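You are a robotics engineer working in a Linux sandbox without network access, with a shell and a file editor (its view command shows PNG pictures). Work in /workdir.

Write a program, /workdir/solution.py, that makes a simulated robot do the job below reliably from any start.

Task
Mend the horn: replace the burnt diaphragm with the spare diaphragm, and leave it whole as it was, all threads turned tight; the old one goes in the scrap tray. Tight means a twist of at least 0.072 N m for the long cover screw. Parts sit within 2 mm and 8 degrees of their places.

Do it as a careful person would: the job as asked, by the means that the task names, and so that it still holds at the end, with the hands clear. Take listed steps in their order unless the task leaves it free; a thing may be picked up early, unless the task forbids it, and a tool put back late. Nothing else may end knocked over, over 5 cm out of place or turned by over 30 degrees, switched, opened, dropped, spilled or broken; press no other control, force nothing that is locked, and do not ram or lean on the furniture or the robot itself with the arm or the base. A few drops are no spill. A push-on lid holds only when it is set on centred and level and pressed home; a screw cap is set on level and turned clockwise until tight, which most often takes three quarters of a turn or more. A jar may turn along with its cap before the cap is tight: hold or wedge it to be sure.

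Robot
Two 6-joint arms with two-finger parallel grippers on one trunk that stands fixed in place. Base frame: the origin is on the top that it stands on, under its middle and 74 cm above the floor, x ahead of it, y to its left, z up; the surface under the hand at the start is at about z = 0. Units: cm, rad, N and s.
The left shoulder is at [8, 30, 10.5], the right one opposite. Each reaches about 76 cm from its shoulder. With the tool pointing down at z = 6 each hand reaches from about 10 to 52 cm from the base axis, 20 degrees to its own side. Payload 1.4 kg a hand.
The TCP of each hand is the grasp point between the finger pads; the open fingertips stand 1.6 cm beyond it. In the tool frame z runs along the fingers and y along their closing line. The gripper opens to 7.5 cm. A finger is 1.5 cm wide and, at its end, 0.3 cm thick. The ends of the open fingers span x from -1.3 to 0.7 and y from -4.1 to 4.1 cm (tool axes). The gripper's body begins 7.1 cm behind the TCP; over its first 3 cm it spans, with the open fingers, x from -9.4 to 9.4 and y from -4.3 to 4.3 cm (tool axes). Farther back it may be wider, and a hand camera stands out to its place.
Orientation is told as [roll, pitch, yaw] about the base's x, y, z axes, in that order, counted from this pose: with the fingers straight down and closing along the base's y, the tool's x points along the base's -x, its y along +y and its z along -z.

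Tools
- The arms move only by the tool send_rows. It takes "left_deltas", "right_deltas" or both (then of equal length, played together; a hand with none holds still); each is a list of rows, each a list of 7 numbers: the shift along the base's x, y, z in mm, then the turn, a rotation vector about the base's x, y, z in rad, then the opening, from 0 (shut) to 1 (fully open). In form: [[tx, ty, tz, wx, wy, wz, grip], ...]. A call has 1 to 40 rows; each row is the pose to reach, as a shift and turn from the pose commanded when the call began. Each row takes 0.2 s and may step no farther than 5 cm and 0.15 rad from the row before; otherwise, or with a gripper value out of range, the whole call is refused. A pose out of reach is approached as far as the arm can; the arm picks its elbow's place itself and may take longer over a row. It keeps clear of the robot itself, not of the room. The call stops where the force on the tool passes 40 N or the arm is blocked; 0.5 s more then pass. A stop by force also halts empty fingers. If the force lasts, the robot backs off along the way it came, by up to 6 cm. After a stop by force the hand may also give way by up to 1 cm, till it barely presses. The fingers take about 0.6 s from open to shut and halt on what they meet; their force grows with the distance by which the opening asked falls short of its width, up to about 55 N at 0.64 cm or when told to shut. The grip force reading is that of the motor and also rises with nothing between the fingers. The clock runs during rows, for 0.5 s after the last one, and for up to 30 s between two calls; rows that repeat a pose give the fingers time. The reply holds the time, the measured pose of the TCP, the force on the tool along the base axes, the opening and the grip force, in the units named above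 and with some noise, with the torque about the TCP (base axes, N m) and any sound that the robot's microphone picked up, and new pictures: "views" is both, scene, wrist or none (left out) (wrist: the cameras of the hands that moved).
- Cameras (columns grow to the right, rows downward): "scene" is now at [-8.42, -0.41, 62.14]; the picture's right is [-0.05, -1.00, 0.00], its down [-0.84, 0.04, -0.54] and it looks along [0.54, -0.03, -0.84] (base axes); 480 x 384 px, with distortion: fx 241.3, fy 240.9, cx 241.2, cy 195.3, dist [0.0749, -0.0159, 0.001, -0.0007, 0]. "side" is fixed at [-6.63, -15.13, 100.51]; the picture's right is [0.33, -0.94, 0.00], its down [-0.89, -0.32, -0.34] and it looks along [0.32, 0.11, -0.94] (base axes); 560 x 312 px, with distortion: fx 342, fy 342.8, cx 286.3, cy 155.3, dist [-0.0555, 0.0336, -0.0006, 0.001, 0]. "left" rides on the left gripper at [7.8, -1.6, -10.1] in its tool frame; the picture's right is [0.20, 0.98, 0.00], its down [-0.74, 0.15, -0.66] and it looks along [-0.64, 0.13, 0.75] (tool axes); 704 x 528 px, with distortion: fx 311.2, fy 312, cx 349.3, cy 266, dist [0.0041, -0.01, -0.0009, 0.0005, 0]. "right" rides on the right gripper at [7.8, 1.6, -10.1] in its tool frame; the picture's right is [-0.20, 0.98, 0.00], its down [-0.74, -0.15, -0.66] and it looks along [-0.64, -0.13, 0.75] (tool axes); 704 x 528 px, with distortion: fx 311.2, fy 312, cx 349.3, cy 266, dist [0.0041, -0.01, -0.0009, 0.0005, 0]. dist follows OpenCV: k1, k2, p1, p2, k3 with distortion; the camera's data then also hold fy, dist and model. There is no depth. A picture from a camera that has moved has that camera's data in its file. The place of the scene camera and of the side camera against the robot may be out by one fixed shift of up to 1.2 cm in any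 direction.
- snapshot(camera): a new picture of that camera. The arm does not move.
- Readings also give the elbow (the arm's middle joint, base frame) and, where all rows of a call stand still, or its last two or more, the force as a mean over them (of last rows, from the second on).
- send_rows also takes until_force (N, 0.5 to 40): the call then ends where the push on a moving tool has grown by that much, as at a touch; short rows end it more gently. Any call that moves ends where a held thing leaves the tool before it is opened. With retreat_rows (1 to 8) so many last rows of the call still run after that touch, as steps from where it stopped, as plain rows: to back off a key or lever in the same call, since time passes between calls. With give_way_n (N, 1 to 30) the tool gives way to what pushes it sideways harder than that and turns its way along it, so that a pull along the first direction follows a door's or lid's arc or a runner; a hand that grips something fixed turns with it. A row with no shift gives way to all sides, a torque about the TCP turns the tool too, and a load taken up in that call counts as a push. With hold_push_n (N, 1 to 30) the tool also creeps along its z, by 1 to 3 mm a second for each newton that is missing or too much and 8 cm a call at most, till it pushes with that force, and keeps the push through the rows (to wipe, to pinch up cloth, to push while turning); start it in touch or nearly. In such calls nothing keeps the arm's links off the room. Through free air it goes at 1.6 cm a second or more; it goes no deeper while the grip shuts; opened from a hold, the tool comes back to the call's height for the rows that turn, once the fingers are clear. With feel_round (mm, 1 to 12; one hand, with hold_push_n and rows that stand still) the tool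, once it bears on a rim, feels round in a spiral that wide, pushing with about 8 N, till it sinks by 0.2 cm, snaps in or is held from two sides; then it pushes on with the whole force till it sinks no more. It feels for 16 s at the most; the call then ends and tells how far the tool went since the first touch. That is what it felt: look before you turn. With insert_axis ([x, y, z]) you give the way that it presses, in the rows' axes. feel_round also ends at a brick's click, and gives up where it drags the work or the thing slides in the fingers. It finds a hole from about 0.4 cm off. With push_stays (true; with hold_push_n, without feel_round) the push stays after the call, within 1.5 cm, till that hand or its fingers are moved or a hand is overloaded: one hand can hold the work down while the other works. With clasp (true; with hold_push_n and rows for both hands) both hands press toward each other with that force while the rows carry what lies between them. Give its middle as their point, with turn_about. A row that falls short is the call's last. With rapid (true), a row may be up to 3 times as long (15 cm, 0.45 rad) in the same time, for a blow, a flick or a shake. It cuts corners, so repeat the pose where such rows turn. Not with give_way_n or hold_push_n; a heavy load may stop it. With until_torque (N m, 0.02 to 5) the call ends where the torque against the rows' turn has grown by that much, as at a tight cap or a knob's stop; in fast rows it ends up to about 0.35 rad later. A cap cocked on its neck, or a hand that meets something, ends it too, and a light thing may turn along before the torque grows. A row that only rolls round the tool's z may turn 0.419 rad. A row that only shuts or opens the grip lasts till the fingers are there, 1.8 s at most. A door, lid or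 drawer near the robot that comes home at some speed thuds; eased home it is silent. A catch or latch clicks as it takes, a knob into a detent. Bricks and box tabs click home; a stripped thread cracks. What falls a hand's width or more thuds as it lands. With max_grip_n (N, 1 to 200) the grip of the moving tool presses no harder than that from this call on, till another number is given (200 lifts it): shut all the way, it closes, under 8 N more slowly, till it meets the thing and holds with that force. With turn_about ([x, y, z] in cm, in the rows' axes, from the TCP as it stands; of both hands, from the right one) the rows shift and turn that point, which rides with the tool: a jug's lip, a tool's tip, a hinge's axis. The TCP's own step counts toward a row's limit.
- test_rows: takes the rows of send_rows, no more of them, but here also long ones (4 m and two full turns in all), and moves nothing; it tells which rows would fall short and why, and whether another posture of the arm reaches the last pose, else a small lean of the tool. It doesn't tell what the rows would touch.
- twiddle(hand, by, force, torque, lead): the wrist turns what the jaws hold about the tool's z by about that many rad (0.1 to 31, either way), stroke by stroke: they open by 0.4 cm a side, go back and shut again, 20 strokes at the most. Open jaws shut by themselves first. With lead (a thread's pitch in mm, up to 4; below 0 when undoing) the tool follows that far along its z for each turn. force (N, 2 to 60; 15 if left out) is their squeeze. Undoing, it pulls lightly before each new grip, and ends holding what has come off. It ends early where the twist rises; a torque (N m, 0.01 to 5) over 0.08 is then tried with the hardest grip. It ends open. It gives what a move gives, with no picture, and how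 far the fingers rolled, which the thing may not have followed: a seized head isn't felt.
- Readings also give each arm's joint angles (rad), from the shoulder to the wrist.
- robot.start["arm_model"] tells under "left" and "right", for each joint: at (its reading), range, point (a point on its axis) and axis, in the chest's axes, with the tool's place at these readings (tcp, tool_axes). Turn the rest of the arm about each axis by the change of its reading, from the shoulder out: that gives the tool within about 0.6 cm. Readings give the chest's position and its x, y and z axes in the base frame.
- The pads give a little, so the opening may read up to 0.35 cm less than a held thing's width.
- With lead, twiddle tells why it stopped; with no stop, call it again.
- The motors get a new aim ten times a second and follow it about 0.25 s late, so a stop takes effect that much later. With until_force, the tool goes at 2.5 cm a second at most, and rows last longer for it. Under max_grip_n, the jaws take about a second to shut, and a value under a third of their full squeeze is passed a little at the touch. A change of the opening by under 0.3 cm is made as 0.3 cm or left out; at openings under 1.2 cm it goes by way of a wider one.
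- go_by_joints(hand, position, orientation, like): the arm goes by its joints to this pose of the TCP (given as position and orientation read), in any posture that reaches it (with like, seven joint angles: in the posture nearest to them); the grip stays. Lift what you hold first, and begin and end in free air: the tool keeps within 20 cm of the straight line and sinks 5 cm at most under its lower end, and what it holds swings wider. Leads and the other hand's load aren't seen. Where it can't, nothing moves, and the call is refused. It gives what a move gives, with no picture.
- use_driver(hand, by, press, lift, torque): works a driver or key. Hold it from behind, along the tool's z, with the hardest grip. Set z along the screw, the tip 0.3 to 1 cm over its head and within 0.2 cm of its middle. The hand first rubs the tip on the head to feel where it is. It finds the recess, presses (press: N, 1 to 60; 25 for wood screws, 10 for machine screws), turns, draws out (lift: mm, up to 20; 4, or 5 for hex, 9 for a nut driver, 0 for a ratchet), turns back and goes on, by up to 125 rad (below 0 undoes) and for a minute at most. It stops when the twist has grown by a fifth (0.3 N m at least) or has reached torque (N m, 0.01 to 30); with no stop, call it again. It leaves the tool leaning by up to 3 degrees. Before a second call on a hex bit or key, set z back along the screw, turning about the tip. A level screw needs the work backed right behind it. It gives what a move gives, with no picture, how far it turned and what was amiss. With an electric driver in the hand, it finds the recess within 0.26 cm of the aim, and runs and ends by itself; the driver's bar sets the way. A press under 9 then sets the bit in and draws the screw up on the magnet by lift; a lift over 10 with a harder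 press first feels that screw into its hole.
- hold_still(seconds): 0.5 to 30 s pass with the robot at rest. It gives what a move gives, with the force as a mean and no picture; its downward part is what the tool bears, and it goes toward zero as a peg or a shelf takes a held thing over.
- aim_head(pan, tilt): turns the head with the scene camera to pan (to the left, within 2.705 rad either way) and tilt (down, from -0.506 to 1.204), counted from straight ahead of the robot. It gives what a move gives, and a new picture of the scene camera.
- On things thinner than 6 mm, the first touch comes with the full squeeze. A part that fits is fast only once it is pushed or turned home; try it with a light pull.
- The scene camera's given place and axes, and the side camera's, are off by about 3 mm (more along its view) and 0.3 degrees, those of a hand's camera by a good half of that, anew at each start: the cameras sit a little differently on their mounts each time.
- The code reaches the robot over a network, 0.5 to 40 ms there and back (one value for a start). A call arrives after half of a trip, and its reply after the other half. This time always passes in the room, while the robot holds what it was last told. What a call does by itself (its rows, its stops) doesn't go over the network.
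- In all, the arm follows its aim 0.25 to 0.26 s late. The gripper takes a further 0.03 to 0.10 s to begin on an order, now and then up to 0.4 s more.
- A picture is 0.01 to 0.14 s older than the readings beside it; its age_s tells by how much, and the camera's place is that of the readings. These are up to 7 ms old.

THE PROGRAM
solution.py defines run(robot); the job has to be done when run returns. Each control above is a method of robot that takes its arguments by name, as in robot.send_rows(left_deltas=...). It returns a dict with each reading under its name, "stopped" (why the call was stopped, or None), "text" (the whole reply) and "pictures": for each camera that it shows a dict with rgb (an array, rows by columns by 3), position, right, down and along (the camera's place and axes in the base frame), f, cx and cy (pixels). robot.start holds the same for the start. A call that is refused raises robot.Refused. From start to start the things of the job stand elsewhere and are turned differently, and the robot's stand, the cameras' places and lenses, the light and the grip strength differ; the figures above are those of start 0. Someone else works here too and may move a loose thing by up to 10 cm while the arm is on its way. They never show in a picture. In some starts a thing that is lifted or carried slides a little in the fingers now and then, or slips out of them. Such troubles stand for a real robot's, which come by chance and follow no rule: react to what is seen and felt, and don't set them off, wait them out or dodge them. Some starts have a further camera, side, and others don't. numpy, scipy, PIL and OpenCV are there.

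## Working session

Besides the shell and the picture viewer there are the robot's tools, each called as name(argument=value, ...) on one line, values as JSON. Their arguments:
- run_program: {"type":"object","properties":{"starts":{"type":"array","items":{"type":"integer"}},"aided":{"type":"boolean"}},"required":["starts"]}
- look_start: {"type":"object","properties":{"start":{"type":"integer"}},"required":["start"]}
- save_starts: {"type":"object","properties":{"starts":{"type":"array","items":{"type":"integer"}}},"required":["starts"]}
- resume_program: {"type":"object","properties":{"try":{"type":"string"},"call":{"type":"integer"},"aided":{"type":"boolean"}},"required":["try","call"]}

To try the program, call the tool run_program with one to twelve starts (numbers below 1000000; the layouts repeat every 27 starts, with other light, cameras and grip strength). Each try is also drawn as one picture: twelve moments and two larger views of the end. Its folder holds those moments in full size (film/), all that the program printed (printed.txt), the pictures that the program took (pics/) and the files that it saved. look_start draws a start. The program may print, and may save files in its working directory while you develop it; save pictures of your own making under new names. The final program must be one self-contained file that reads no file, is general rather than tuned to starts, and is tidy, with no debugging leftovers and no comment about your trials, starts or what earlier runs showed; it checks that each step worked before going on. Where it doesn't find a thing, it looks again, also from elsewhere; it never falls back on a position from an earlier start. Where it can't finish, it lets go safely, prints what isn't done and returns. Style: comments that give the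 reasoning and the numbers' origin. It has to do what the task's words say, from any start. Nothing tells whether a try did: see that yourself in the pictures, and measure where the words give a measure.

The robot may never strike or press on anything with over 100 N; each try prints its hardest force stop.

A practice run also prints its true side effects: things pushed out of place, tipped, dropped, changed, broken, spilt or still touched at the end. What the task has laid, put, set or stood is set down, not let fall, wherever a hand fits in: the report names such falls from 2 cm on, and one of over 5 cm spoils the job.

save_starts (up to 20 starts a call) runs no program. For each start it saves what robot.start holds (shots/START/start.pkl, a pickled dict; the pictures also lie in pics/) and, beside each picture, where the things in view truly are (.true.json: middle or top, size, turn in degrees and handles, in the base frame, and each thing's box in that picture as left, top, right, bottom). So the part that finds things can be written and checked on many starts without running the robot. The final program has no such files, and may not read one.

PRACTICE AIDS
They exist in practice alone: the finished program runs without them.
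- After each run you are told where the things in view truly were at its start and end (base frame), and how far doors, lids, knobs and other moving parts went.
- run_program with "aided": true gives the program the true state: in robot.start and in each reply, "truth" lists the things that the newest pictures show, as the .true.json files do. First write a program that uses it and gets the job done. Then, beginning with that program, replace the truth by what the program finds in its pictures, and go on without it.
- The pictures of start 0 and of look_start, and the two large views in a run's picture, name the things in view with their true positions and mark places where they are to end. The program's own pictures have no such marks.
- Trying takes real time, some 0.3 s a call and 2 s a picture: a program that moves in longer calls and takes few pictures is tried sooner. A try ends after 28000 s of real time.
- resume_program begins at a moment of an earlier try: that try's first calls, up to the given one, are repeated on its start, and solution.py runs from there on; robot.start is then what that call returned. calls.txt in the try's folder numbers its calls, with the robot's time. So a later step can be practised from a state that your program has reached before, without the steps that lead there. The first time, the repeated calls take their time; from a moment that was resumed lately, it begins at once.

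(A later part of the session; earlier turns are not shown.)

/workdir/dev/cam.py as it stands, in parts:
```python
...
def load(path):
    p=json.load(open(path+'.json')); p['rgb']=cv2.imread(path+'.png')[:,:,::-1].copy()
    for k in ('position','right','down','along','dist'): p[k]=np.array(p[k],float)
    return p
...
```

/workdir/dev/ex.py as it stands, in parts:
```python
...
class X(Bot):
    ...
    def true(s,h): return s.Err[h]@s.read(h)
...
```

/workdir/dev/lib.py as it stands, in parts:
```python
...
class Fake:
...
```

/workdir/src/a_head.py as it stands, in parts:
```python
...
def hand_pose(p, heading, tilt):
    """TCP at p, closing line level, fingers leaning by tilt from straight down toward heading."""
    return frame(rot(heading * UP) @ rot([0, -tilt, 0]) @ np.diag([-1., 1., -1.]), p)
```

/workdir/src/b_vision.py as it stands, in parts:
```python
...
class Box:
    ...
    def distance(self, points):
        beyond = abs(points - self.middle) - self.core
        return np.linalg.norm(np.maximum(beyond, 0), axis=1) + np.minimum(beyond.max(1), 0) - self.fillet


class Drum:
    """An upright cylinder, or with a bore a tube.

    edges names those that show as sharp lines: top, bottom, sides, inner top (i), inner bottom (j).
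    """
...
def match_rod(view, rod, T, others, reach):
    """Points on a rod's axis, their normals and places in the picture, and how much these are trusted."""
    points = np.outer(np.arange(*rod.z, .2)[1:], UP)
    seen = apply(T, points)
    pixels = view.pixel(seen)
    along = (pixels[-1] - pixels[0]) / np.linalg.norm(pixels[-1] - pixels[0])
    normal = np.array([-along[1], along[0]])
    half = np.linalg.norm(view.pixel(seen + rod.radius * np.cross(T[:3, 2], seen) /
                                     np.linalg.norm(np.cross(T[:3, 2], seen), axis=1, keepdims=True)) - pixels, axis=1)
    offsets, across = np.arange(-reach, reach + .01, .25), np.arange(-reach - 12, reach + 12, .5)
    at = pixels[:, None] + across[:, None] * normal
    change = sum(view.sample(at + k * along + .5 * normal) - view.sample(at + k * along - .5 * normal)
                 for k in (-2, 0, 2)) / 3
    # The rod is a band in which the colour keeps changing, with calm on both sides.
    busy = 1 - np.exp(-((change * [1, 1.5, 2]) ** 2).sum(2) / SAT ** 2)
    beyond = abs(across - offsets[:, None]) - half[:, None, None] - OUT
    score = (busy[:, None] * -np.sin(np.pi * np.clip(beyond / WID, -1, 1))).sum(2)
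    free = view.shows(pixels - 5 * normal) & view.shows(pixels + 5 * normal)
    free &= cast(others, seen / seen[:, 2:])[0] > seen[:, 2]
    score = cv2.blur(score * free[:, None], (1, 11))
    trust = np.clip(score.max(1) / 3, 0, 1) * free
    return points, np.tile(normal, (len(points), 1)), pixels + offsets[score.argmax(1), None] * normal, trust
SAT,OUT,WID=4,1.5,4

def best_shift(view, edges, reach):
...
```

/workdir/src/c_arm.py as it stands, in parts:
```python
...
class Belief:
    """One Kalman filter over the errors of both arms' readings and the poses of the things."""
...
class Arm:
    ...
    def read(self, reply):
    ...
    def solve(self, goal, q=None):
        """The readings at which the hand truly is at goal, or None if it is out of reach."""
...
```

View /workdir/runs/022_start0/film.png

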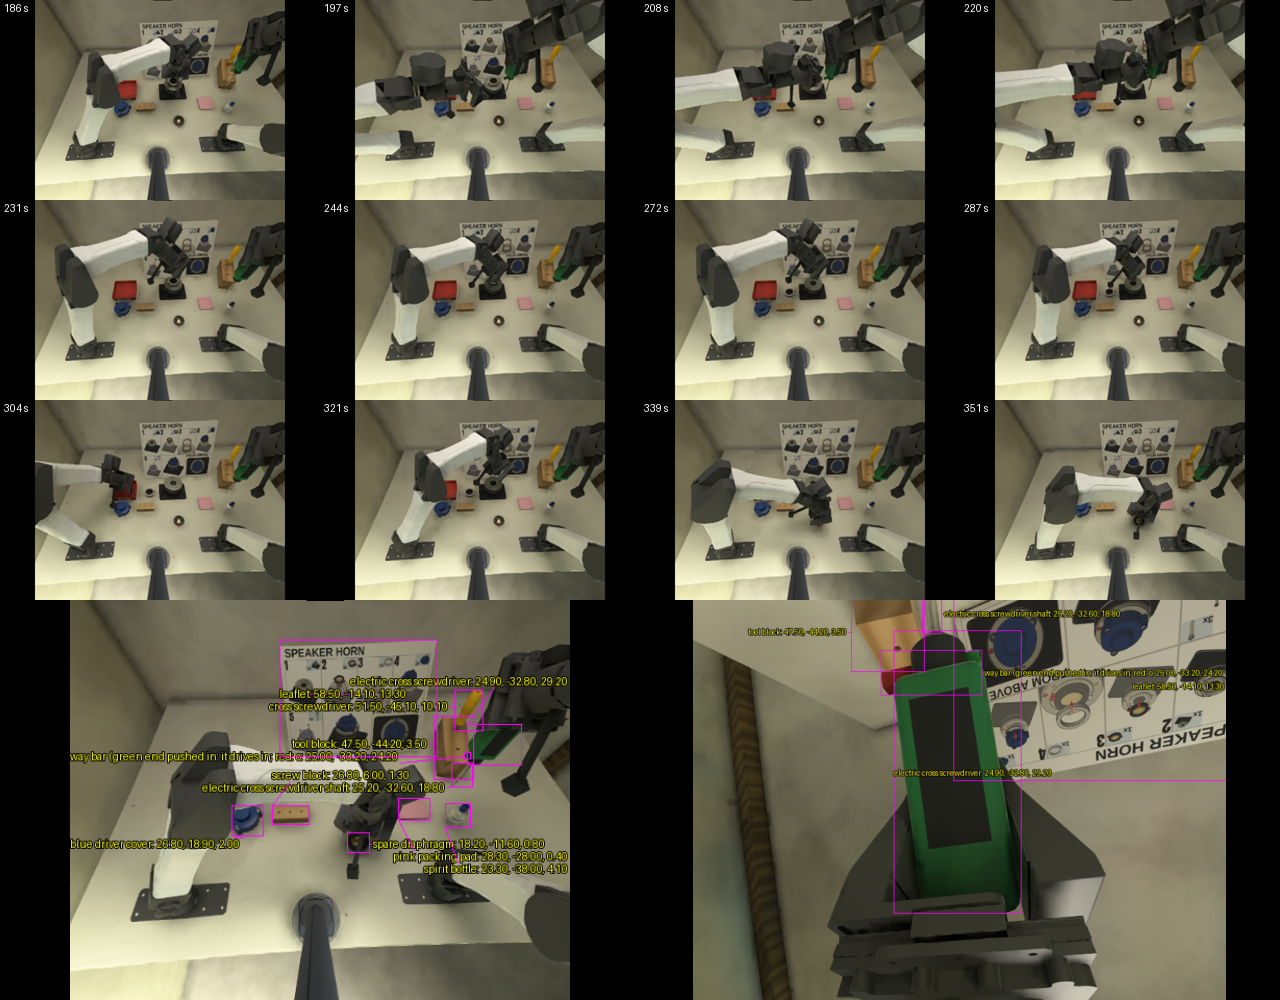

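```bash
cd /workdir && python - <<'E'
import json,glob
for s in range(40):
    v=set()
    for f in glob.glob(f'shots/{s}/pics/*.true.json'):
        for t in json.load(open(f))['things']:
            if t['name'].startswith('way bar'): v.add(t['now'])
    print(s,v,end='; ')
E
echo; cat dev/t21.py dev/t15.py dev/mont.py; sed -n 1,60p runs/015_start0/solution.py | cut -c1-260; ls runs/01[0-7]*/ | head -120 | tr '\n' ' '
```

```text
0 {-0.5}; 1 {-0.5}; 2 {-0.5}; 3 {-0.5}; 4 set(); 5 {-0.5}; 6 {-0.5}; 7 set(); 8 {-0.5}; 9 set(); 10 {-0.5}; 11 {-0.5}; 12 {-0.5}; 13 {-0.5}; 14 {-0.5}; 15 {-0.5}; 16 {-0.5}; 17 set(); 18 {-0.5}; 19 {-0.5}; 20 {-0.5}; 21 {-0.5}; 22 {-0.5}; 23 {-0.5}; 24 set(); 25 {-0.5}; 26 {-0.5}; 27 {-0.5}; 28 {-0.5}; 29 {-0.5}; 30 {-0.5}; 31 set(); 32 {-0.5}; 33 {-0.5}; 34 set(); 35 {-0.5}; 36 set(); 37 {-0.5}; 38 {-0.5}; 39 {-0.5}; 
from t20 import *
PAL=np.clip(np.array([[m[0]+m[1]*.8, m[0]-.2*m[1]-.4*m[2], m[0]-.2*m[1]+.6*m[2]] for m in MEAN])*1.3,0,255).astype(np.uint8)
ims=[]
for s in (0,3,7,9,10,11,12,13,17,21,22,33):
    st=pickle.load(open(f'shots/{s}/start.pkl','rb')); v=View(st['pictures']['scene']); ims.append(PAL[labels(v)])
cv2.imwrite('v/a.png',np.vstack([np.hstack(ims[k:k+4]) for k in (0,4,8)]))
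from exj import *
ims=[]
for a in sys.argv[2:]:
    f,n=a.split(':'); v=load_view(f); T=v.d['poses'][n]; c=v.pixel(apply(T,[[0,0,9 if n=='horn' else .5]]))[0].astype(int); r=int(5.5*311/apply(T,[0,0,9 if n=='horn' else .5])[2])
    im=np.pad(v.rgb[:,:,::-1],((300,300),(300,300),(0,0)))[c[1]+300-r:c[1]+300+r,c[0]+300-r:c[0]+300+r][::-1,::-1]
    ims.append(np.clip(im*1.3,0,255).astype(np.uint8))
sheet(ims,'v/a.png',cols=int(sys.argv[1]),size=500,labels=[a[-18:] for a in sys.argv[2:]])
import cv2,sys,numpy as np
# usage: mont.py out cols scale rot(0/1) files...   file may be path:x0,y0,x1,y1
out,cols,sc,rot=sys.argv[1],int(sys.argv[2]),float(sys.argv[3]),int(sys.argv[4])
ims=[]
for f in sys.argv[5:]:
    p=f.split(':'); im=cv2.imread(p[0])
    if len(p)>1:
        x0,y0,x1,y1=map(int,p[1].split(',')); im=im[y0:y1,x0:x1]
    if rot: im=im[::-1,::-1]
    im=cv2.resize(im,None,fx=sc,fy=sc,interpolation=cv2.INTER_CUBIC if sc>1 else cv2.INTER_AREA)
    cv2.putText(im,p[0].split('/')[-1][:-4],(4,14),0,.5,(0,255,255),1)
    ims.append(im)
h=max(i.shape[0] for i in ims);w=max(i.shape[1] for i in ims)
rows=(len(ims)+cols-1)//cols
M=np.zeros((rows*h,cols*w,3),np.uint8)
for k,i in enumerate(ims): M[k//cols*h:k//cols*h+i.shape[0],k%cols*w:k%cols*w+i.shape[1]]=i
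cv2.imwrite(out,M)
import sys; sys.path.insert(0,'/workdir/dev')
from steps import *
def run(robot):
    j=S(robot,'/workdir/runs/014_start0/s4.pkl'); j.setup(); R,L=j.R,j.L
    j.screw(1,(-1.5,-.6)); j.screw(0,(-.6,-1.5))
    R.go(shift(z=3)@R.pose,hand_pose([30,-34,31],0,t45))
    j.save('s5.pkl')
    H=j.horn.pose[:3,3]
    for az,r,z,t in ((-1.5,6,13,.8),(-1.05,6,13,.8),(-.6,6,13,.8),(-1.05,3,15,.6)):
        L.go(hand_pose(H+[-r*np.cos(az),-r*np.sin(az),z],az,t)); j.see(L,'horn','cover')
    show_truth(j.robot.last,'screw','horn','cover')
    j.save('s6.pkl')
runs/010_start0/: calls.txt film film.png log.pkl pics printed.txt solution.py state.pkl  runs/011_start0/: calls.txt film film.png fit00.png fit01.png fit02.png fit03.png fit04.png fit05.png fit06.png fit07.png fit08.png fit09.png fit10.png fit11.png pics printed.txt s1.pkl solution.py view00.pkl view01.pkl view02.pkl view03.pkl view04.pkl view05.pkl view06.pkl view07.pkl view08.pkl view09.pkl view10.pkl view11.pkl  runs/012_start0/: calls.txt film film.png fit00.png fit01.png fit02.png fit03.png fit04.png pics printed.txt s2.pkl s3.pkl solution.py view00.pkl view01.pkl view02.pkl view03.pkl view04.pkl  runs/013_start0/: calls.txt film film.png pics printed.txt s3.pkl solution.py  runs/014_start0/: calls.txt film film.png pics printed.txt s4.pkl solution.py  runs/015_start0/: calls.txt film film.png fit00.png fit01.png fit02.png fit03.png fit04.png fit05.png fit06.png fit07.png pics printed.txt s5.pkl s6.pkl solution.py view00.pkl view01.pkl view02.pkl view03.pkl view04.pkl view05.pkl view06.pkl view07.pkl  runs/016_start0/: calls.txt film film.png fit00.png fit01.png fit02.png fit03.png fit04.png fit05.png fit06.png fit07.png pics 
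```

```bash
cd /workdir && for r in 012 013 014 016 017; do echo "== $r"; cut -c1-240 runs/${r}_start0/solution.py | head -40; done
```

```text
== 012
import sys; sys.path.insert(0,'/workdir/dev')
from exj import *
def run(robot):
    j=J(robot,'/workdir/runs/011_start0/s1.pkl'); R,L=j.arms['right'],j.arms['left']; T=j.things
    horn,cover,drv=T['horn'],T['cover'],T['driver']; t45=np.radians(45); H=horn.pose[:3,3]
    R.forces['weight']=(R.forces['weight'][0],UP*3.1); R.trim=R.aim-R.q-R.strain(R.q); print('trim',R.trim*1e3)
    def tip(): 
        t=truth(j.robot.last,'electric cross screwdriver shaft')
        print('TIP',drv.pose[:3,3],drv.pose[:3,2]*57,'truth',t and (t[0]['pivot'],np.array(t[0]['axis'])*57),'horn',horn.pose[:3,3])
    def above(k,z,heading): return upright(apply(horn.pose,[*BOLTS[k],z]),heading)@inv(drv.local)
    R.go(above(2,11.8,.45),pace=1); j.where(R)
    for az,r in ((-.5,15),(-1.5,14)):
        L.go(hand_pose(apply(horn.pose,[*BOLTS[2],0])+[-(r+2)*np.cos(az),-(r+2)*np.sin(az),17],az,t45)); j.see(L,'horn','cover','driver'); tip()
    print(R.settle(above(2,11.2,.45),drv.local[:3,3])); j.see(L,'horn','cover','driver'); tip()
    print(R.settle(above(2,11.2,.45),drv.local[:3,3])); j.see(L,'horn','cover','driver'); tip(); show_truth(j.robot.last,'screw','horn','cover')
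    j.where(R); j.save('s2.pkl')
    o=j.robot.use_driver(hand='right',by=-60,press=10,lift=0); brief(o); R.read(o); R.lose_aim(); j.where(R); tip()
    j.see(L,'horn','cover','driver'); tip(); show_truth(j.robot.last,'screw','horn','cover')
    j.save('s3.pkl')
== 013
import sys; sys.path.insert(0,'/workdir/dev')
from exj import *
def run(robot):
    j=J(robot,'/workdir/runs/012_start0/s2.pkl'); R,L=j.arms['right'],j.arms['left']; T=j.things
    horn,cover,drv=T['horn'],T['cover'],T['driver']; t45=np.radians(45); H=horn.pose[:3,3]
    def tip(tag=''): 
        o=R.reply; j.robot.snapshot(camera='left'); S=j.robot.last
        t=truth(S,'electric cross screwdriver shaft'); s=[x for x in truth(S,'long cover') if x['centre'][1]<-12]
        print(tag,'t',o['t'],'TIP',drv.pose[:3,3],drv.pose[:2,2]*57,'true',t and (t[0]['pivot'],t[0]['axis'][:2],t[0]['now']),'screw',s and (s[0]['centre'],s[0]['yaw']),'lead',(R.lead()*1e3).round(),'F',o['right_ft_force'],[l for l in o['te
    def above(k,z,heading): return upright(apply(horn.pose,[*BOLTS[k],z]),heading)@inv(drv.local)
    for z in (11.,10.8,10.6,10.4):
        R.go(above(2,z,.45),pace=.3,free=z>10.7); tip(z)
    q0=R.q.copy(); 
    for F in (2,4,6,8,10,12,14,14,14):
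        R.forces['press']=(drv.local[:3,3],-UP*F)
        R.send([R.q+R.trim+R.strain(R.q)]*3,free=False); tip(F)
        if drv.pose[2,3]<9.8: break
    j.save('s3.pkl')
== 014
import sys; sys.path.insert(0,'/workdir/dev')
from exj import *
def run(robot):
    j=J(robot,'/workdir/runs/013_start0/s3.pkl'); R,L=j.arms['right'],j.arms['left']; T=j.things
    horn,cover,drv=T['horn'],T['cover'],T['driver']; t45=np.radians(45); H=horn.pose[:3,3]
    def tip(tag=''): 
        o=R.reply; j.robot.snapshot(camera='left'); S=j.robot.last
        t=truth(S,'electric cross screwdriver shaft'); s=[x for x in truth(S,'long cover') if x['centre'][1]<-12]
        print(tag,'t',o['t'],'TIP',drv.pose[:3,3],drv.pose[:2,2]*57,'true',t and (t[0]['pivot'],t[0]['axis'][:2],t[0]['now']),'screw',s and (s[0]['centre'],s[0]['yaw'],s[0]['tilt']),'lead',(R.lead()*1e3).round(),'F',o['right_ft_force'],[l f
    def above(k,z,heading): return upright(apply(horn.pose,[*BOLTS[k],z]),heading)@inv(drv.local)
    print(R.reply['text'])
    aims=[]
    for F in (10,6,3,0):
        R.forces['press']=(drv.local[:3,3],-UP*F); aims.append(R.q+R.trim+R.strain(R.q))
    R.send(aims,free=False); tip(0)
    for z in (10.9,11.3,11.7):
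        R.go(above(2,z,.45),pace=.3,free=False); tip(z)
    for d in (.3,.6,1.,1.5):
        R.go(shift(-.5*d,-.866*d,0)@above(2,11.7,.45),pace=.3,free=False); tip(d)
    show_truth(j.robot.last,'screw','horn','cover')
    j.save('s4.pkl')
== 016
import sys; sys.path.insert(0,'/workdir/dev')
from steps import *
def run(robot):
    j=S(robot,'/workdir/runs/014_start0/s4.pkl'); j.setup(); R,L=j.R,j.L
    j.screw(1,(-1.5,-.6)); j.screw(0,(-.6,-1.5))
    R.go(shift(z=3)@R.pose,hand_pose([30,-34,31],0,t45))
    j.save('s5.pkl')
    H=j.horn.pose[:3,3]
    for az,r,z,t in ((-1.5,6,13,.8),(-1.05,6,13,.8),(-.6,6,13,.8),(-1.05,3,15,.6)):
        L.go(hand_pose(H+[-r*np.cos(az),-r*np.sin(az),z],az,t)); j.see(L,'horn','cover')
    show_truth(j.robot.last,'screw','horn','cover')
    j.save('s6.pkl')
== 017
import sys; sys.path.insert(0,'/workdir/dev')
from steps import *
def run(robot):
    j=S(robot,'/workdir/runs/016_start0/s6.pkl'); j.setup(); R,L=j.R,j.L; horn,cover=j.horn,j.cover
    H=horn.pose[:3,3]
    L.grip(5.4)
    G=j.pinch(H+[0,0,11.25],-.9,.6)
    L.go(shift(z=2)@G); j.see(L,'horn','cover'); L.go(G,pace=.7); print(L.settle(G,(0,0,1.2))); j.where(L,'at',G); j.see(L,'horn','cover')
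    L.grip(0,max_grip_n=20); j.where(L,'gripped'); cover.hand_to(L); cover.loosen([.1,.1,.05,.02,.02,.05]); j.see(L,'cover'); j.tr('cover','horn')
    G=L.pose
    for z in (.6,1.5,3,5):
        L.go(shift(z=z)@G,pace=.6); j.where(L,'lift',shift(z=z)@G); j.see(L,'cover'); j.tr('cover','horn','ring','burnt')
    P=upright(H+[-12,29,0],.8)@inv(cover.local)
    L.go(shift(z=14)@P,shift(z=2.5)@P); j.see(L,'cover'); j.tr('cover')
    for z in (1.,.3,-.3): L.go(shift(z=z)@P,pace=.4,free=z>.5); j.where(L,'down',P); j.see(L,'cover'); j.tr('cover')
    L.grip(5.4); cover.hand_to(None); L.go(shift(z=3)@L.pose,pace=1); j.see(L,'cover'); j.tr('cover'); L.grip(7.5)
    L.go(shift(z=14)@L.pose)
    for az,r,z,t in ((-1.5,4,13,.6),(-1.,0,13,.45),(-.5,3,12,.6),(-.15,2,13,.6)):
        L.go(hand_pose(H+[-r*np.cos(az),-r*np.sin(az),z],az,t)); j.see(L,'horn'); j.tr('horn','ring','burnt')
    j.save('s7.pkl')
```

```bash
cd /workdir && cut -c1-260 runs/011_start0/solution.py; cut -c1-220 runs/011_start0/printed.txt | head -60; python dev/mont.py v/a.png 4 0.7 1 $(ls runs/011_start0/pics/*_right.png | head -12); ls runs/011_start0/pics | head -40 | tr '\n' ' '
```

```text
import sys; sys.path.insert(0,'/workdir/dev')
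from exj import *
def run(robot):
    j=J(robot); R,L=j.arms['right'],j.arms['left']; S=robot.start
    h=truth(S,'speaker horn')[0]['centre']; d=truth(S,'electric cross screwdriver shaft')[0]['pivot']; b=truth(S,'tool block')[0]
    horn=j.thing('horn',HORN,upright([h[0],h[1],0]),[.05,.05,.02,.002,.002,.005])
    cover=j.thing('cover',COVER,horn.pose@shift(z=PLATE),[.03,.03,.02,.003,.003,.01],horn)
    blk=j.thing('block',BLOCK,upright([*b['centre'][:2],0],np.radians(b['yaw'])),[.5,.5,.02,.002,.002,.05])
    drv=j.thing('driver',DRIVER,upright(d,np.radians(b['yaw'])),[.1,.1,.05,.02,.02,.05],blk)
    H=horn.pose[:3,3]; t45=np.radians(45)
    for a in (R,L): a.shake(); j.where(a,'shake')
    R.go(hand_pose([31,-22,16],.5,.3)); j.where(R); j.see(R,'horn','cover')
    R.go(hand_pose(H+[-2.2,-3.3,27],.5,t45)); R.shake(); j.where(R,'empty'); o=j.robot.hold_still(seconds=3); brief(o)
    print('q',R.q*1000,'aim-q',(R.aim-R.q)*1000)
    R.go(hand_pose(H+[-7,-6,18],.5,t45*.8)); j.see(R,'horn','cover')
    yaw=yaw_of(drv.pose); u=np.array([np.cos(yaw),np.sin(yaw),0]); D=drv.pose[:3,3]
    R.go(hand_pose(D-9*u+[0,8,17],yaw-.7,t45)); j.see(R,'block','driver')
    R.go(hand_pose(D-9*u+[0,0,15],yaw,t45*.9)); j.see(R,'block','driver')
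    hold=hand_pose([.7,0,16.4],0,t45)
    R.go(drv.pose@shift(x=-4)@hold); j.see(R,'block','driver')
    R.go(drv.pose@hold,pace=1); j.where(R,'at',drv.pose@hold); j.see(R,'block','driver')
    print(R.settle(drv.pose@hold)); j.where(R,'settled',drv.pose@hold)
    R.grip(0); j.where(R,'gripped'); drv.hand_to(R); drv.loosen([.15,.15,.05,.01,.01,.02]); j.see(R,'driver','block')
    show_truth(j.robot.last,'electric','block')
    base=upright(drv.pose[:3,3],yaw_of(drv.pose)); com=apply(drv.local,[0,0,15.5])
    for k,z in enumerate((.3,.6,1.5,3,5,7,8.5)):
        R.forces['weight']=(com,UP*4.5*min(1,(k+1)/2))
        g=base@shift(z=z)@inv(drv.local); R.go(g,pace=1); j.where(R,'lift',g); print('   tip',drv.pose[:3,3],np.degrees(rotvec(drv.pose[:3,:3])))
    j.see(R,'driver'); show_truth(j.robot.last,'electric','block')
    R.go(shift(z=4.5)@R.pose); R.go(hand_pose(H+[-8,-15,29],.2,t45),hand_pose(H+[-2.2,-3.3,29],.5,t45),hand_pose(H+[-2.2,-3.3,28],.5,t45)); R.shake(); j.where(R,'loaded'); o=j.robot.hold_still(seconds=3); brief(o)
    print('q',R.q*1000,'aim-q',(R.aim-R.q)*1000,'torques',R.torques(R.q))
    j.see(R,'driver')
    def tip(): 
        t=truth(j.robot.last,'electric cross screwdriver shaft')
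        print('TIP',drv.pose[:3,3],drv.pose[:3,2]*57,'truth',t and (t[0]['pivot'],np.array(t[0]['axis'])*57),'horn',horn.pose[:3,3])
    tip()
    for az,r in ((-1.7,14),(-1.15,14),(-.6,14)):
        L.go(hand_pose(H+[-r*np.cos(az),-r*np.sin(az),16.5],az,t45)); j.see(L,'horn','cover','driver'); tip()
    j.save('s1.pkl')
shake right t 4.0 n 1 [ 39.74 -29.51  11.64]  lead [0. 0. 0. 0. 0. 0.] trim [ 0. -3. -5. -2.  0.  2.] F [-2.0, -1.2, 0.2] w 7.51
shake left t 8.0 n 2 [39.77 29.49 11.23]  lead [0. 0. 0. 0. 0. 0.] trim [-1. -5.  5. -2. -2. -1.] F [2.4, 0.4, 0.4] w 7.51
 right t 9.8 n 3 [ 30.98 -21.86  15.97]  lead [  4. -11.  11.  -7.  -4.  -5.] trim [ -7.   2. -11.   6.  -6.  -9.] F [3.9, 0.8, 3.5] w 7.51
 see 0 right horn share 0.98 n 179 step [ 7.72 10.26  7.61  1.85 -1.97 -0.84] sd [21.35 16.78 15.88  2.65  3.35  2.75]
 see 0 right cover share 0.80 n 56 step [-0.27  0.35 -0.15 -0.07 -0.02 -0.02] sd [0.5  0.49 0.5  0.27 0.26 0.61]
empty right t 15.9 n 6 [ 35.69 -13.54  27.26]  lead [0. 0. 0. 0. 0. 0.] trim [ 2.  1. -1. -2.  1.  2.] F [-1.2, -0.1, -1.6] w 7.51
REPLY t: 19.4 | right_position: [35.43, -12.92, 27.94] | right_orientation: [0.036, -0.832, 0.478] | right_ft_force: [-0.1, -0.1, -1.0] | right_mean force: [-0.87, -0.57, -1.53] | right_ft_torque: [0.01, 0.0, 0.01] | rig
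q [ 518.8  -209.81 1568.55  949.36 1564.56   27.66] aim-q [ 2.23  1.15 -0.67 -1.85  0.89  2.14]
 see 1 right horn share 0.99 n 186 step [ 1.51  1.74  2.72  0.2  -0.07 -0.22] sd [2.97 2.33 3.   0.38 0.5  0.41]
 see 1 right cover share 0.81 n 91 step [ 0.15 -0.03  0.16  0.01  0.03 -0.08] sd [0.43 0.41 0.42 0.23 0.23 0.43]
 see 2 right block share 0.98 n 120 step [ -4.37 -10.19  -1.58  -0.45   0.64  -0.22] sd [5.2  7.37 3.05 0.8  0.56 2.96]
 see 2 right driver share 0.97 n 203 step [ 0.49 -0.03  0.1  -0.89  0.3  -0.23] sd [1.08 1.09 0.64 1.18 1.15 2.86]
 see 3 right block share 0.99 n 105 step [-0.39 -0.48  0.72 -0.76  0.04  0.79] sd [1.6  3.67 1.7  0.38 0.33 0.68]
 see 3 right driver share 0.94 n 171 step [ 0.75 -0.67 -0.51  0.01  0.11  0.22] sd [0.8  0.78 0.46 0.36 0.34 0.38]
 see 4 right block share 0.47 n 25 step [-1.06  0.79 -1.74  0.03  0.24 -0.09] sd [1.25 0.68 1.55 0.22 0.3  0.19]
 see 4 right driver share 0.94 n 170 step [ 1.13  1.77  1.13 -0.13 -0.06  0.  ] sd [1.34 0.7  1.39 0.19 0.35 0.33]
at right t 29.8 n 16 [ 43.73 -43.99  17.14] miss [-0.86 -0.03  1.57  0.01 -0.19  0.06] lead [  4.  11. -11.  -7.   4.   5.] trim [ 1. -1. -4. -2.  4.  0.] F [-3.2, 0.2, -1.4] w 7.51
 see 5 right block share 1.00 n 33 step [ 0.41  0.36  0.97 -0.03 -0.12  0.05] sd [0.99 0.64 1.06 0.22 0.24 0.19]
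 see 5 right driver share 0.93 n 167 step [-0.08 -0.34 -0.63 -0.08 -0.12  0.07] sd [0.88 0.39 0.43 0.15 0.26 0.28]
True
settled right t 30.7 n 18 [ 43.86 -43.97  17.04] miss [0.56 0.12 0.75 0.22 0.04 0.03] lead [  2.  11. -11.  -7.  -4.   4.] trim [ 1. -3.  0. -3.  2.  0.] F [-2.3, 0.3, -2.0] w 7.51
gripped right t 32.2 n 19 [ 43.97 -44.    17.14]  lead [  2.  11. -11.  -1.  -4.   3.] trim [ 1. -3.  0. -3.  2.  0.] F [-1.5, -0.5, 0.0] w 4.16
 see 6 right driver share 0.98 n 105 step [-0.03 -0.04  0.04 -0.06 -0.07 -0.46] sd [1.6  1.53 0.59 0.59 0.61 1.16]
 see 6 right block share 1.00 n 30 step [ 0.05  0.23  0.32 -0.06 -0.02  0.05] sd [0.6  0.36 0.36 0.21 0.19 0.16]
   T {'name': 'electric cross screwdriver', 'centre': [43.6, -43.1, 15.9], 'yaw': -14.0, 'tilt': 1, 'foot_top_z': [9.2, 22.6]}
   T {'name': 'electric cross screwdriver shaft', 'centre': [43.5, -43.2, 5.5], 'axis': [0.01, 0.01, 1.0], 'pivot': [43.4, -43.2, 0.6], 'now': 0.1}
   T {'name': 'tool block', 'centre': [47.6, -44.2, 3.5], 'yaw': -13.0, 'tilt': 0, 'foot_top_z': [0.0, 7.0]}
   T {'name': 'screw block', 'centre': [26.8, 6.0, 1.3], 'yaw': -90.0, 'tilt': 0, 'foot_top_z': [0.0, 2.6]}
lift right t 33.1 n 21 [ 43.81 -44.3   17.3 ] miss [ 0.09  0.12 -1.28 -0.23  0.23 -0.02] lead [ -4. -11. -11.   7.  -4.   5.] trim [-2. -5. -2. -2. -4.  0.] F [2.7, -1.1, -3.2] w 4.16
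   tip [ 42.88 -44.16   0.73] [ -0.25   0.21 -13.9 ]
lift right t 33.8 n 22 [ 43.76 -44.3   18.2 ] miss [-0.44  0.08  4.76 -0.19 -0.34 -0.03] lead [ -4. -11. -11.   7.  -4.   5.] trim [ -2.   1.   7. -11.  -5.   0.] F [3.3, -1.1, -3.3] w 4.16
   tip [ 42.99 -44.15   1.63] [ -0.15  -0.37 -13.91]
lift right t 34.5 n 23 [ 43.72 -44.37  18.83] miss [-0.86 -0.57  2.03  0.05 -0.21 -0.2 ] lead [ -4.  11. -11.   7.  -3.   3.] trim [  1.   6.   9. -14.  -5.   0.] F [-4.0, 2.1, -6.5] w 4.16
   tip [ 42.91 -44.14   2.26] [  0.07  -0.21 -14.08]
lift right t 35.5 n 24 [ 43.92 -44.25  19.91] miss [ 1.13  0.62 -2.1   0.1   0.18  0.14] lead [  4.  11. -11.   7.   4.  -5.] trim [ -1.   0.   8. -11.  -4.   0.] F [-3.2, 1.9, -5.6] w 4.16
   tip [ 43.   -44.01   3.35] [  0.08   0.19 -13.74]
lift right t 36.6 n 25 [ 43.75 -44.36  22.22] miss [-0.55 -0.5   1.   -0.1  -0.15 -0.04] lead [ -4.  11. -11.   7.   4.  -4.] trim [  0.   4.   7. -10.  -4.   0.] F [-2.1, 1.6, -6.4] w 4.16
   tip [ 42.92 -44.18   5.66] [ -0.08  -0.16 -13.92]
lift right t 37.5 n 26 [ 43.73 -44.22  23.96] miss [-0.71  0.92 -1.68  0.21  0.31  0.13] lead [  3.  11. -11.   7.   4.   5.] trim [  0.   3.   4. -14.  -3.   1.] F [-3.5, 1.2, -6.5] w 4.16
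   tip [ 42.77 -43.95   7.4 ] [  0.17   0.34 -13.75]
lift right t 38.5 n 27 [ 43.71 -44.2   25.65] miss [-0.95  1.1   0.3   0.11  0.23  0.01] lead [  2.  11. -11.   7.   4.   3.] trim [  0.   3.   8. -22.  -4.   1.] F [-3.4, 1.1, -6.1] w 4.16
   tip [ 42.77 -43.96   9.09] [  0.09   0.25 -13.87]
 see 7 right driver share 0.99 n 107 step [ 0.14 -0.02 -0.01  0.04 -0.04  0.12] sd [0.98 0.37 0.29 0.19 0.41 0.4 ]
   T {'name': 'electric cross screwdriver', 'centre': [43.2, -43.3, 24.2], 'yaw': -13.0, 'tilt': 1, 'foot_top_z': [17.4, 31.0]}
   T {'name': 'electric cross screwdriver shaft', 'centre': [43.0, -43.1, 13.8], 'axis': [0.01, -0.02, 1.0], 'pivot': [43.0, -43.0, 8.9], 'now': 0.1}
   T {'name': 'tool block', 'centre': [47.5, -44.2, 3.5], 'yaw': -13.0, 'tilt': 0, 'foot_top_z': [0.0, 7.0]}
   T {'name': 'screw block', 'centre': [26.8, 6.0, 1.3], 'yaw': -90.0, 'tilt': 0, 'foot_top_z': [0.0, 2.6]}
loaded right t 47.4 n 31 [ 35.24 -13.16  27.87]  lead [0. 0. 0. 0. 0. 0.] trim [ -5.   0.  14. -30.  -4.  -3.] F [1.1, 1.2, 0.0] w 4.16
REPLY t: 50.9 | right_position: [35.01, -12.48, 28.5] | right_orientation: [0.031, -0.813, 0.496] | right_ft_force: [1.5, 1.1, -1.3] | right_mean force: [0.87, 1.12, -0.92] | right_ft_torque: [0.0, 0.03, -0.04] | right_g
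q [ 539.54 -187.15 1513.47 1000.02 1571.53   30.58] aim-q [ -5.46 -17.12  -6.61 -45.26  -4.28  -2.58] torques [  -0.   -139.6  -161.7   -61.28   -0.51    0.54]
 see 8 right driver share 0.96 n 104 step [ 0.21 -0.   -0.    0.02 -0.08  0.07] sd [0.86 0.3  0.26 0.16 0.36 0.3 ]
TIP [ 34.32 -13.74  11.32] [ 0.49  0.47 57.  ] truth ([34.0, -13.8, 11.2], array([ 0.57,  1.14, 57.  ])) horn [37.77 -9.99  0.  ]
 see 9 left horn share 0.99 n 214 step [-1.6  -4.73  0.77 -0.21  1.31  2.07] sd [21.56 16.07 17.7   2.73  3.74  2.44]
 see 9 left cover share 0.70 n 83 step [-0.1   0.12  0.34 -0.22 -0.06  0.03] sd [0.41 0.49 0.46 0.34 0.24 0.38]
 see 9 left driver share 0.88 n 67 step [-5.04  1.65 -2.08 -0.    0.35  0.53] sd [3.22 2.12 4.18 0.32 0.84 0.51]
TIP [ 33.79 -13.82  11.14] [ 0.86  0.71 56.99] truth ([34.0, -13.8, 11.2], array([ 0.57,  1.14, 57.  ])) horn [37.76 -9.99  0.  ]
 see 10 left horn share 0.98 n 202 step [ 2.43 -0.22  2.44 -0.32  0.34  1.05] sd [5.65 4.75 8.13 0.83 1.03 0.78]
 see 10 left cover share 0.58 n 65 step [ 0.04  0.04  0.3  -0.06 -0.01 -0.05] sd [0.4  0.46 0.39 0.24 0.22 0.36]
 see 10 left driver share 0.96 n 45 step [ 0.57 -0.11 -0.24  0.06  0.02  0.08] sd [1.16 1.3  0.55 0.28 0.35 0.39]
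TIP [ 33.82 -13.77  11.13] [ 0.83  0.7  56.99] truth ([34.0, -13.8, 11.2], array([ 0.57,  1.14, 57.  ])) horn [37.76 -9.99  0.  ]
000_left.json 000_left.png 000_right.json 000_right.png 000_scene.json 000_scene.png 000_side.json 000_side.png 005_right.json 005_right.png 012_right.json 012_right.png 014_right.json 014_right.png 017_right.json 017_right.png 019_right.json 019_right.png 021_right.json 021_right.png 025_right.json 025_right.png 034_right.json 034_right.png 041_right.json 041_right.png 043_left.json 043_left.png 046_left.json 046_left.png 048_left.json 048_left.png 
```

View /workdir/v/a.png

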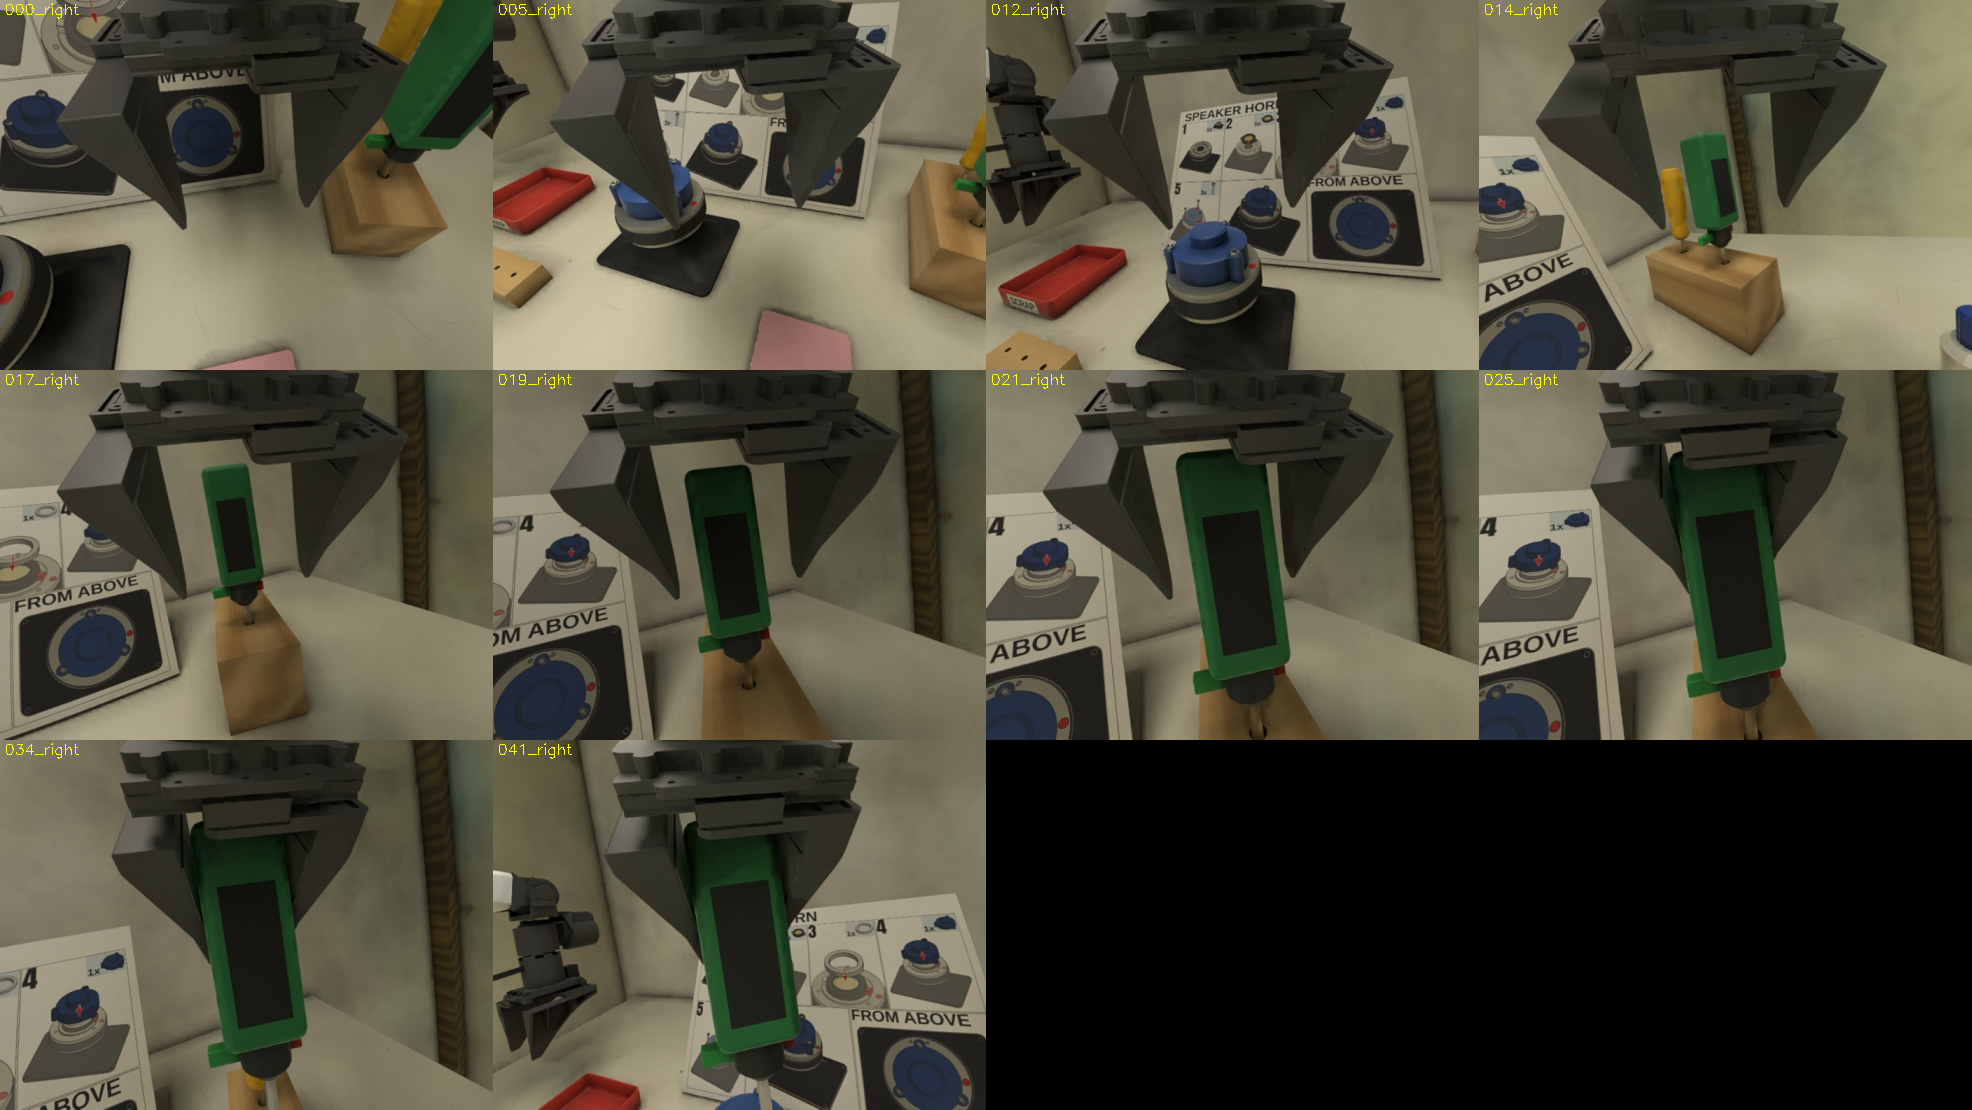

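```bash
cd /workdir && ls src && python - <<'E'
import re
p='src/b_vision.py'; s=open(p).read()
s=s.replace("SAT,OUT,WID=4,1.5,4\n","\n")
s=s.replace("/ SAT ** 2)","/ 4 ** 2)").replace("- half[:, None, None] - OUT","- half[:, None, None] - 1.5").replace("beyond / WID","beyond / 4")
s=s.replace("# The rod is a band in which the colour keeps changing, with calm on both sides.","# The rod is a band in which the colour keeps changing, with calm on both sides; blur widens it by 1.5 px.")
s=s.replace('''        return np.linalg.norm(np.maximum(beyond, 0), axis=1) + np.minimum(beyond.max(1), 0) - self.fillet
''','''        return np.linalg.norm(np.maximum(beyond, 0), axis=1) + np.minimum(beyond.max(1), 0) - self.fillet

    def corners(self):
        return self.middle + (self.core + self.fillet) * list(itertools.product((1, -1), repeat=3))
''')
s=s.replace('''        return np.linalg.norm(np.maximum(beyond, 0), axis=1) + np.minimum(beyond.max(1), 0)

''','''        return np.linalg.norm(np.maximum(beyond, 0), axis=1) + np.minimum(beyond.max(1), 0)

    def corners(self):
        angles = np.linspace(0, 2 * np.pi, 8 if self.radius > 1 else 3, endpoint=False)
        return np.array([[*self.at + self.radius * np.array([np.cos(a), np.sin(a)]), z] for a in angles for z in self.z])

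''')
open(p,'w').write(s)
E
grep -n "def corners" -A4 src/b_vision.py; python - <<'E'
import sys; sys.path.insert(0,'/workdir/dev')
from lib import *
st=pickle.load(open('/workdir/shots/0/start.pkl','rb'))
B=Belief(); R=Arm(Fake(st),B,'right'); L=Arm(Fake(st),B,'left')
for r,z,t in ((18,28,.785),(20,24,.6),(22,28,.785)):
    print(r,z,t,R.solve(hand_pose([6+r,-30,z],0,t)))
print(R.limits, R.points, inv(R.home)[:3,:3]@(R.points-R.home[:3,3]).T, R.mount, L.mount)
print(st['text'])
E
```

```text
a_head.py
b_vision.py
c_arm.py
d_models.py
132:    def corners(self):
133-        return self.middle + (self.core + self.fillet) * list(itertools.product((1, -1), repeat=3))
134-
135-
136-class Drum:
--
180:    def corners(self):
181-        angles = np.linspace(0, 2 * np.pi, 8 if self.radius > 1 else 3, endpoint=False)
182-        return np.array([[*self.at + self.radius * np.array([np.cos(a), np.sin(a)]), z] for a in angles for z in self.z])
183-
184-
18 28 0.785 [-0.   -0.68  1.75  1.29  1.57 -0.  ]
20 24 0.6 [-0.   -0.54  1.8   1.28  1.57 -0.  ]
22 28 0.785 [-0.   -0.56  1.72  1.19  1.57 -0.  ]
[[-2.58  3.02]
 [-1.54  2.06]
 [ 0.03  3.05]
 [-1.54  1.54]
 [ 0.03  3.11]
 [-2.06  2.06]] [[  6.   -29.99   6.41]
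 [  8.   -29.97  10.5 ]
 [ 19.72 -29.85  34.16]
 [ 44.89 -29.61  35.75]
 [ 48.66 -29.58  28.25]
 [ 44.62 -29.58  24.82]] [[ 33.76  31.86  20.73  -4.4   -8.35  -4.4 ]
 [ -0.57  -0.51  -0.18   0.07   0.04   0.01]
 [  6.25   2.12 -21.83 -24.04 -16.63 -13.1 ]] [[-0.2  -0.74 -0.64  7.75]
 [ 0.98 -0.15 -0.13  1.47]
 [ 0.   -0.66  0.75 -9.98]
 [ 0.    0.    0.    1.  ]] [[ 0.21 -0.74 -0.64  7.68]
 [ 0.98  0.15  0.14 -1.39]
 [-0.   -0.65  0.76 -9.79]
 [ 0.    0.    0.    1.  ]]
t: 0.0
left_position: [39.7, 29.49, 11.27]
left_orientation: [-0.009, 0.016, 0.0]
left_ft_force: [0.1, -0.1, -0.2]
left_ft_torque: [0.0, 0.01, 0.01]
left_gripper_width: 7.51
left_finger_force: 0.0
left_joint angles: [0.01, 0.44, 0.0, 1.337, 1.381, 1.562, 0.01]
left_elbow: [19.3, 29.89, 34.39]
right_position: [39.9, -29.5, 11.82]
right_orientation: [0.009, 0.024, 0.0]
right_ft_force: [-0.1, 0.0, -0.3]
right_ft_torque: [0.01, 0.03, -0.01]
right_gripper_width: 7.51
right_finger_force: 0.1
right_joint angles: [0.01, 0.461, 0.0, 1.288, 1.419, 1.562, 0.009]
right_elbow: [19.73, -29.91, 34.2]
chest position: [0.0, 0.01, 10.5]
chest axes: [[1.0, 0.0, 0.0], [0.0, 1.0, 0.0], [0.0, 0.0, 1.0]]
head pan, tilt: [-0.054, 1.002]
```

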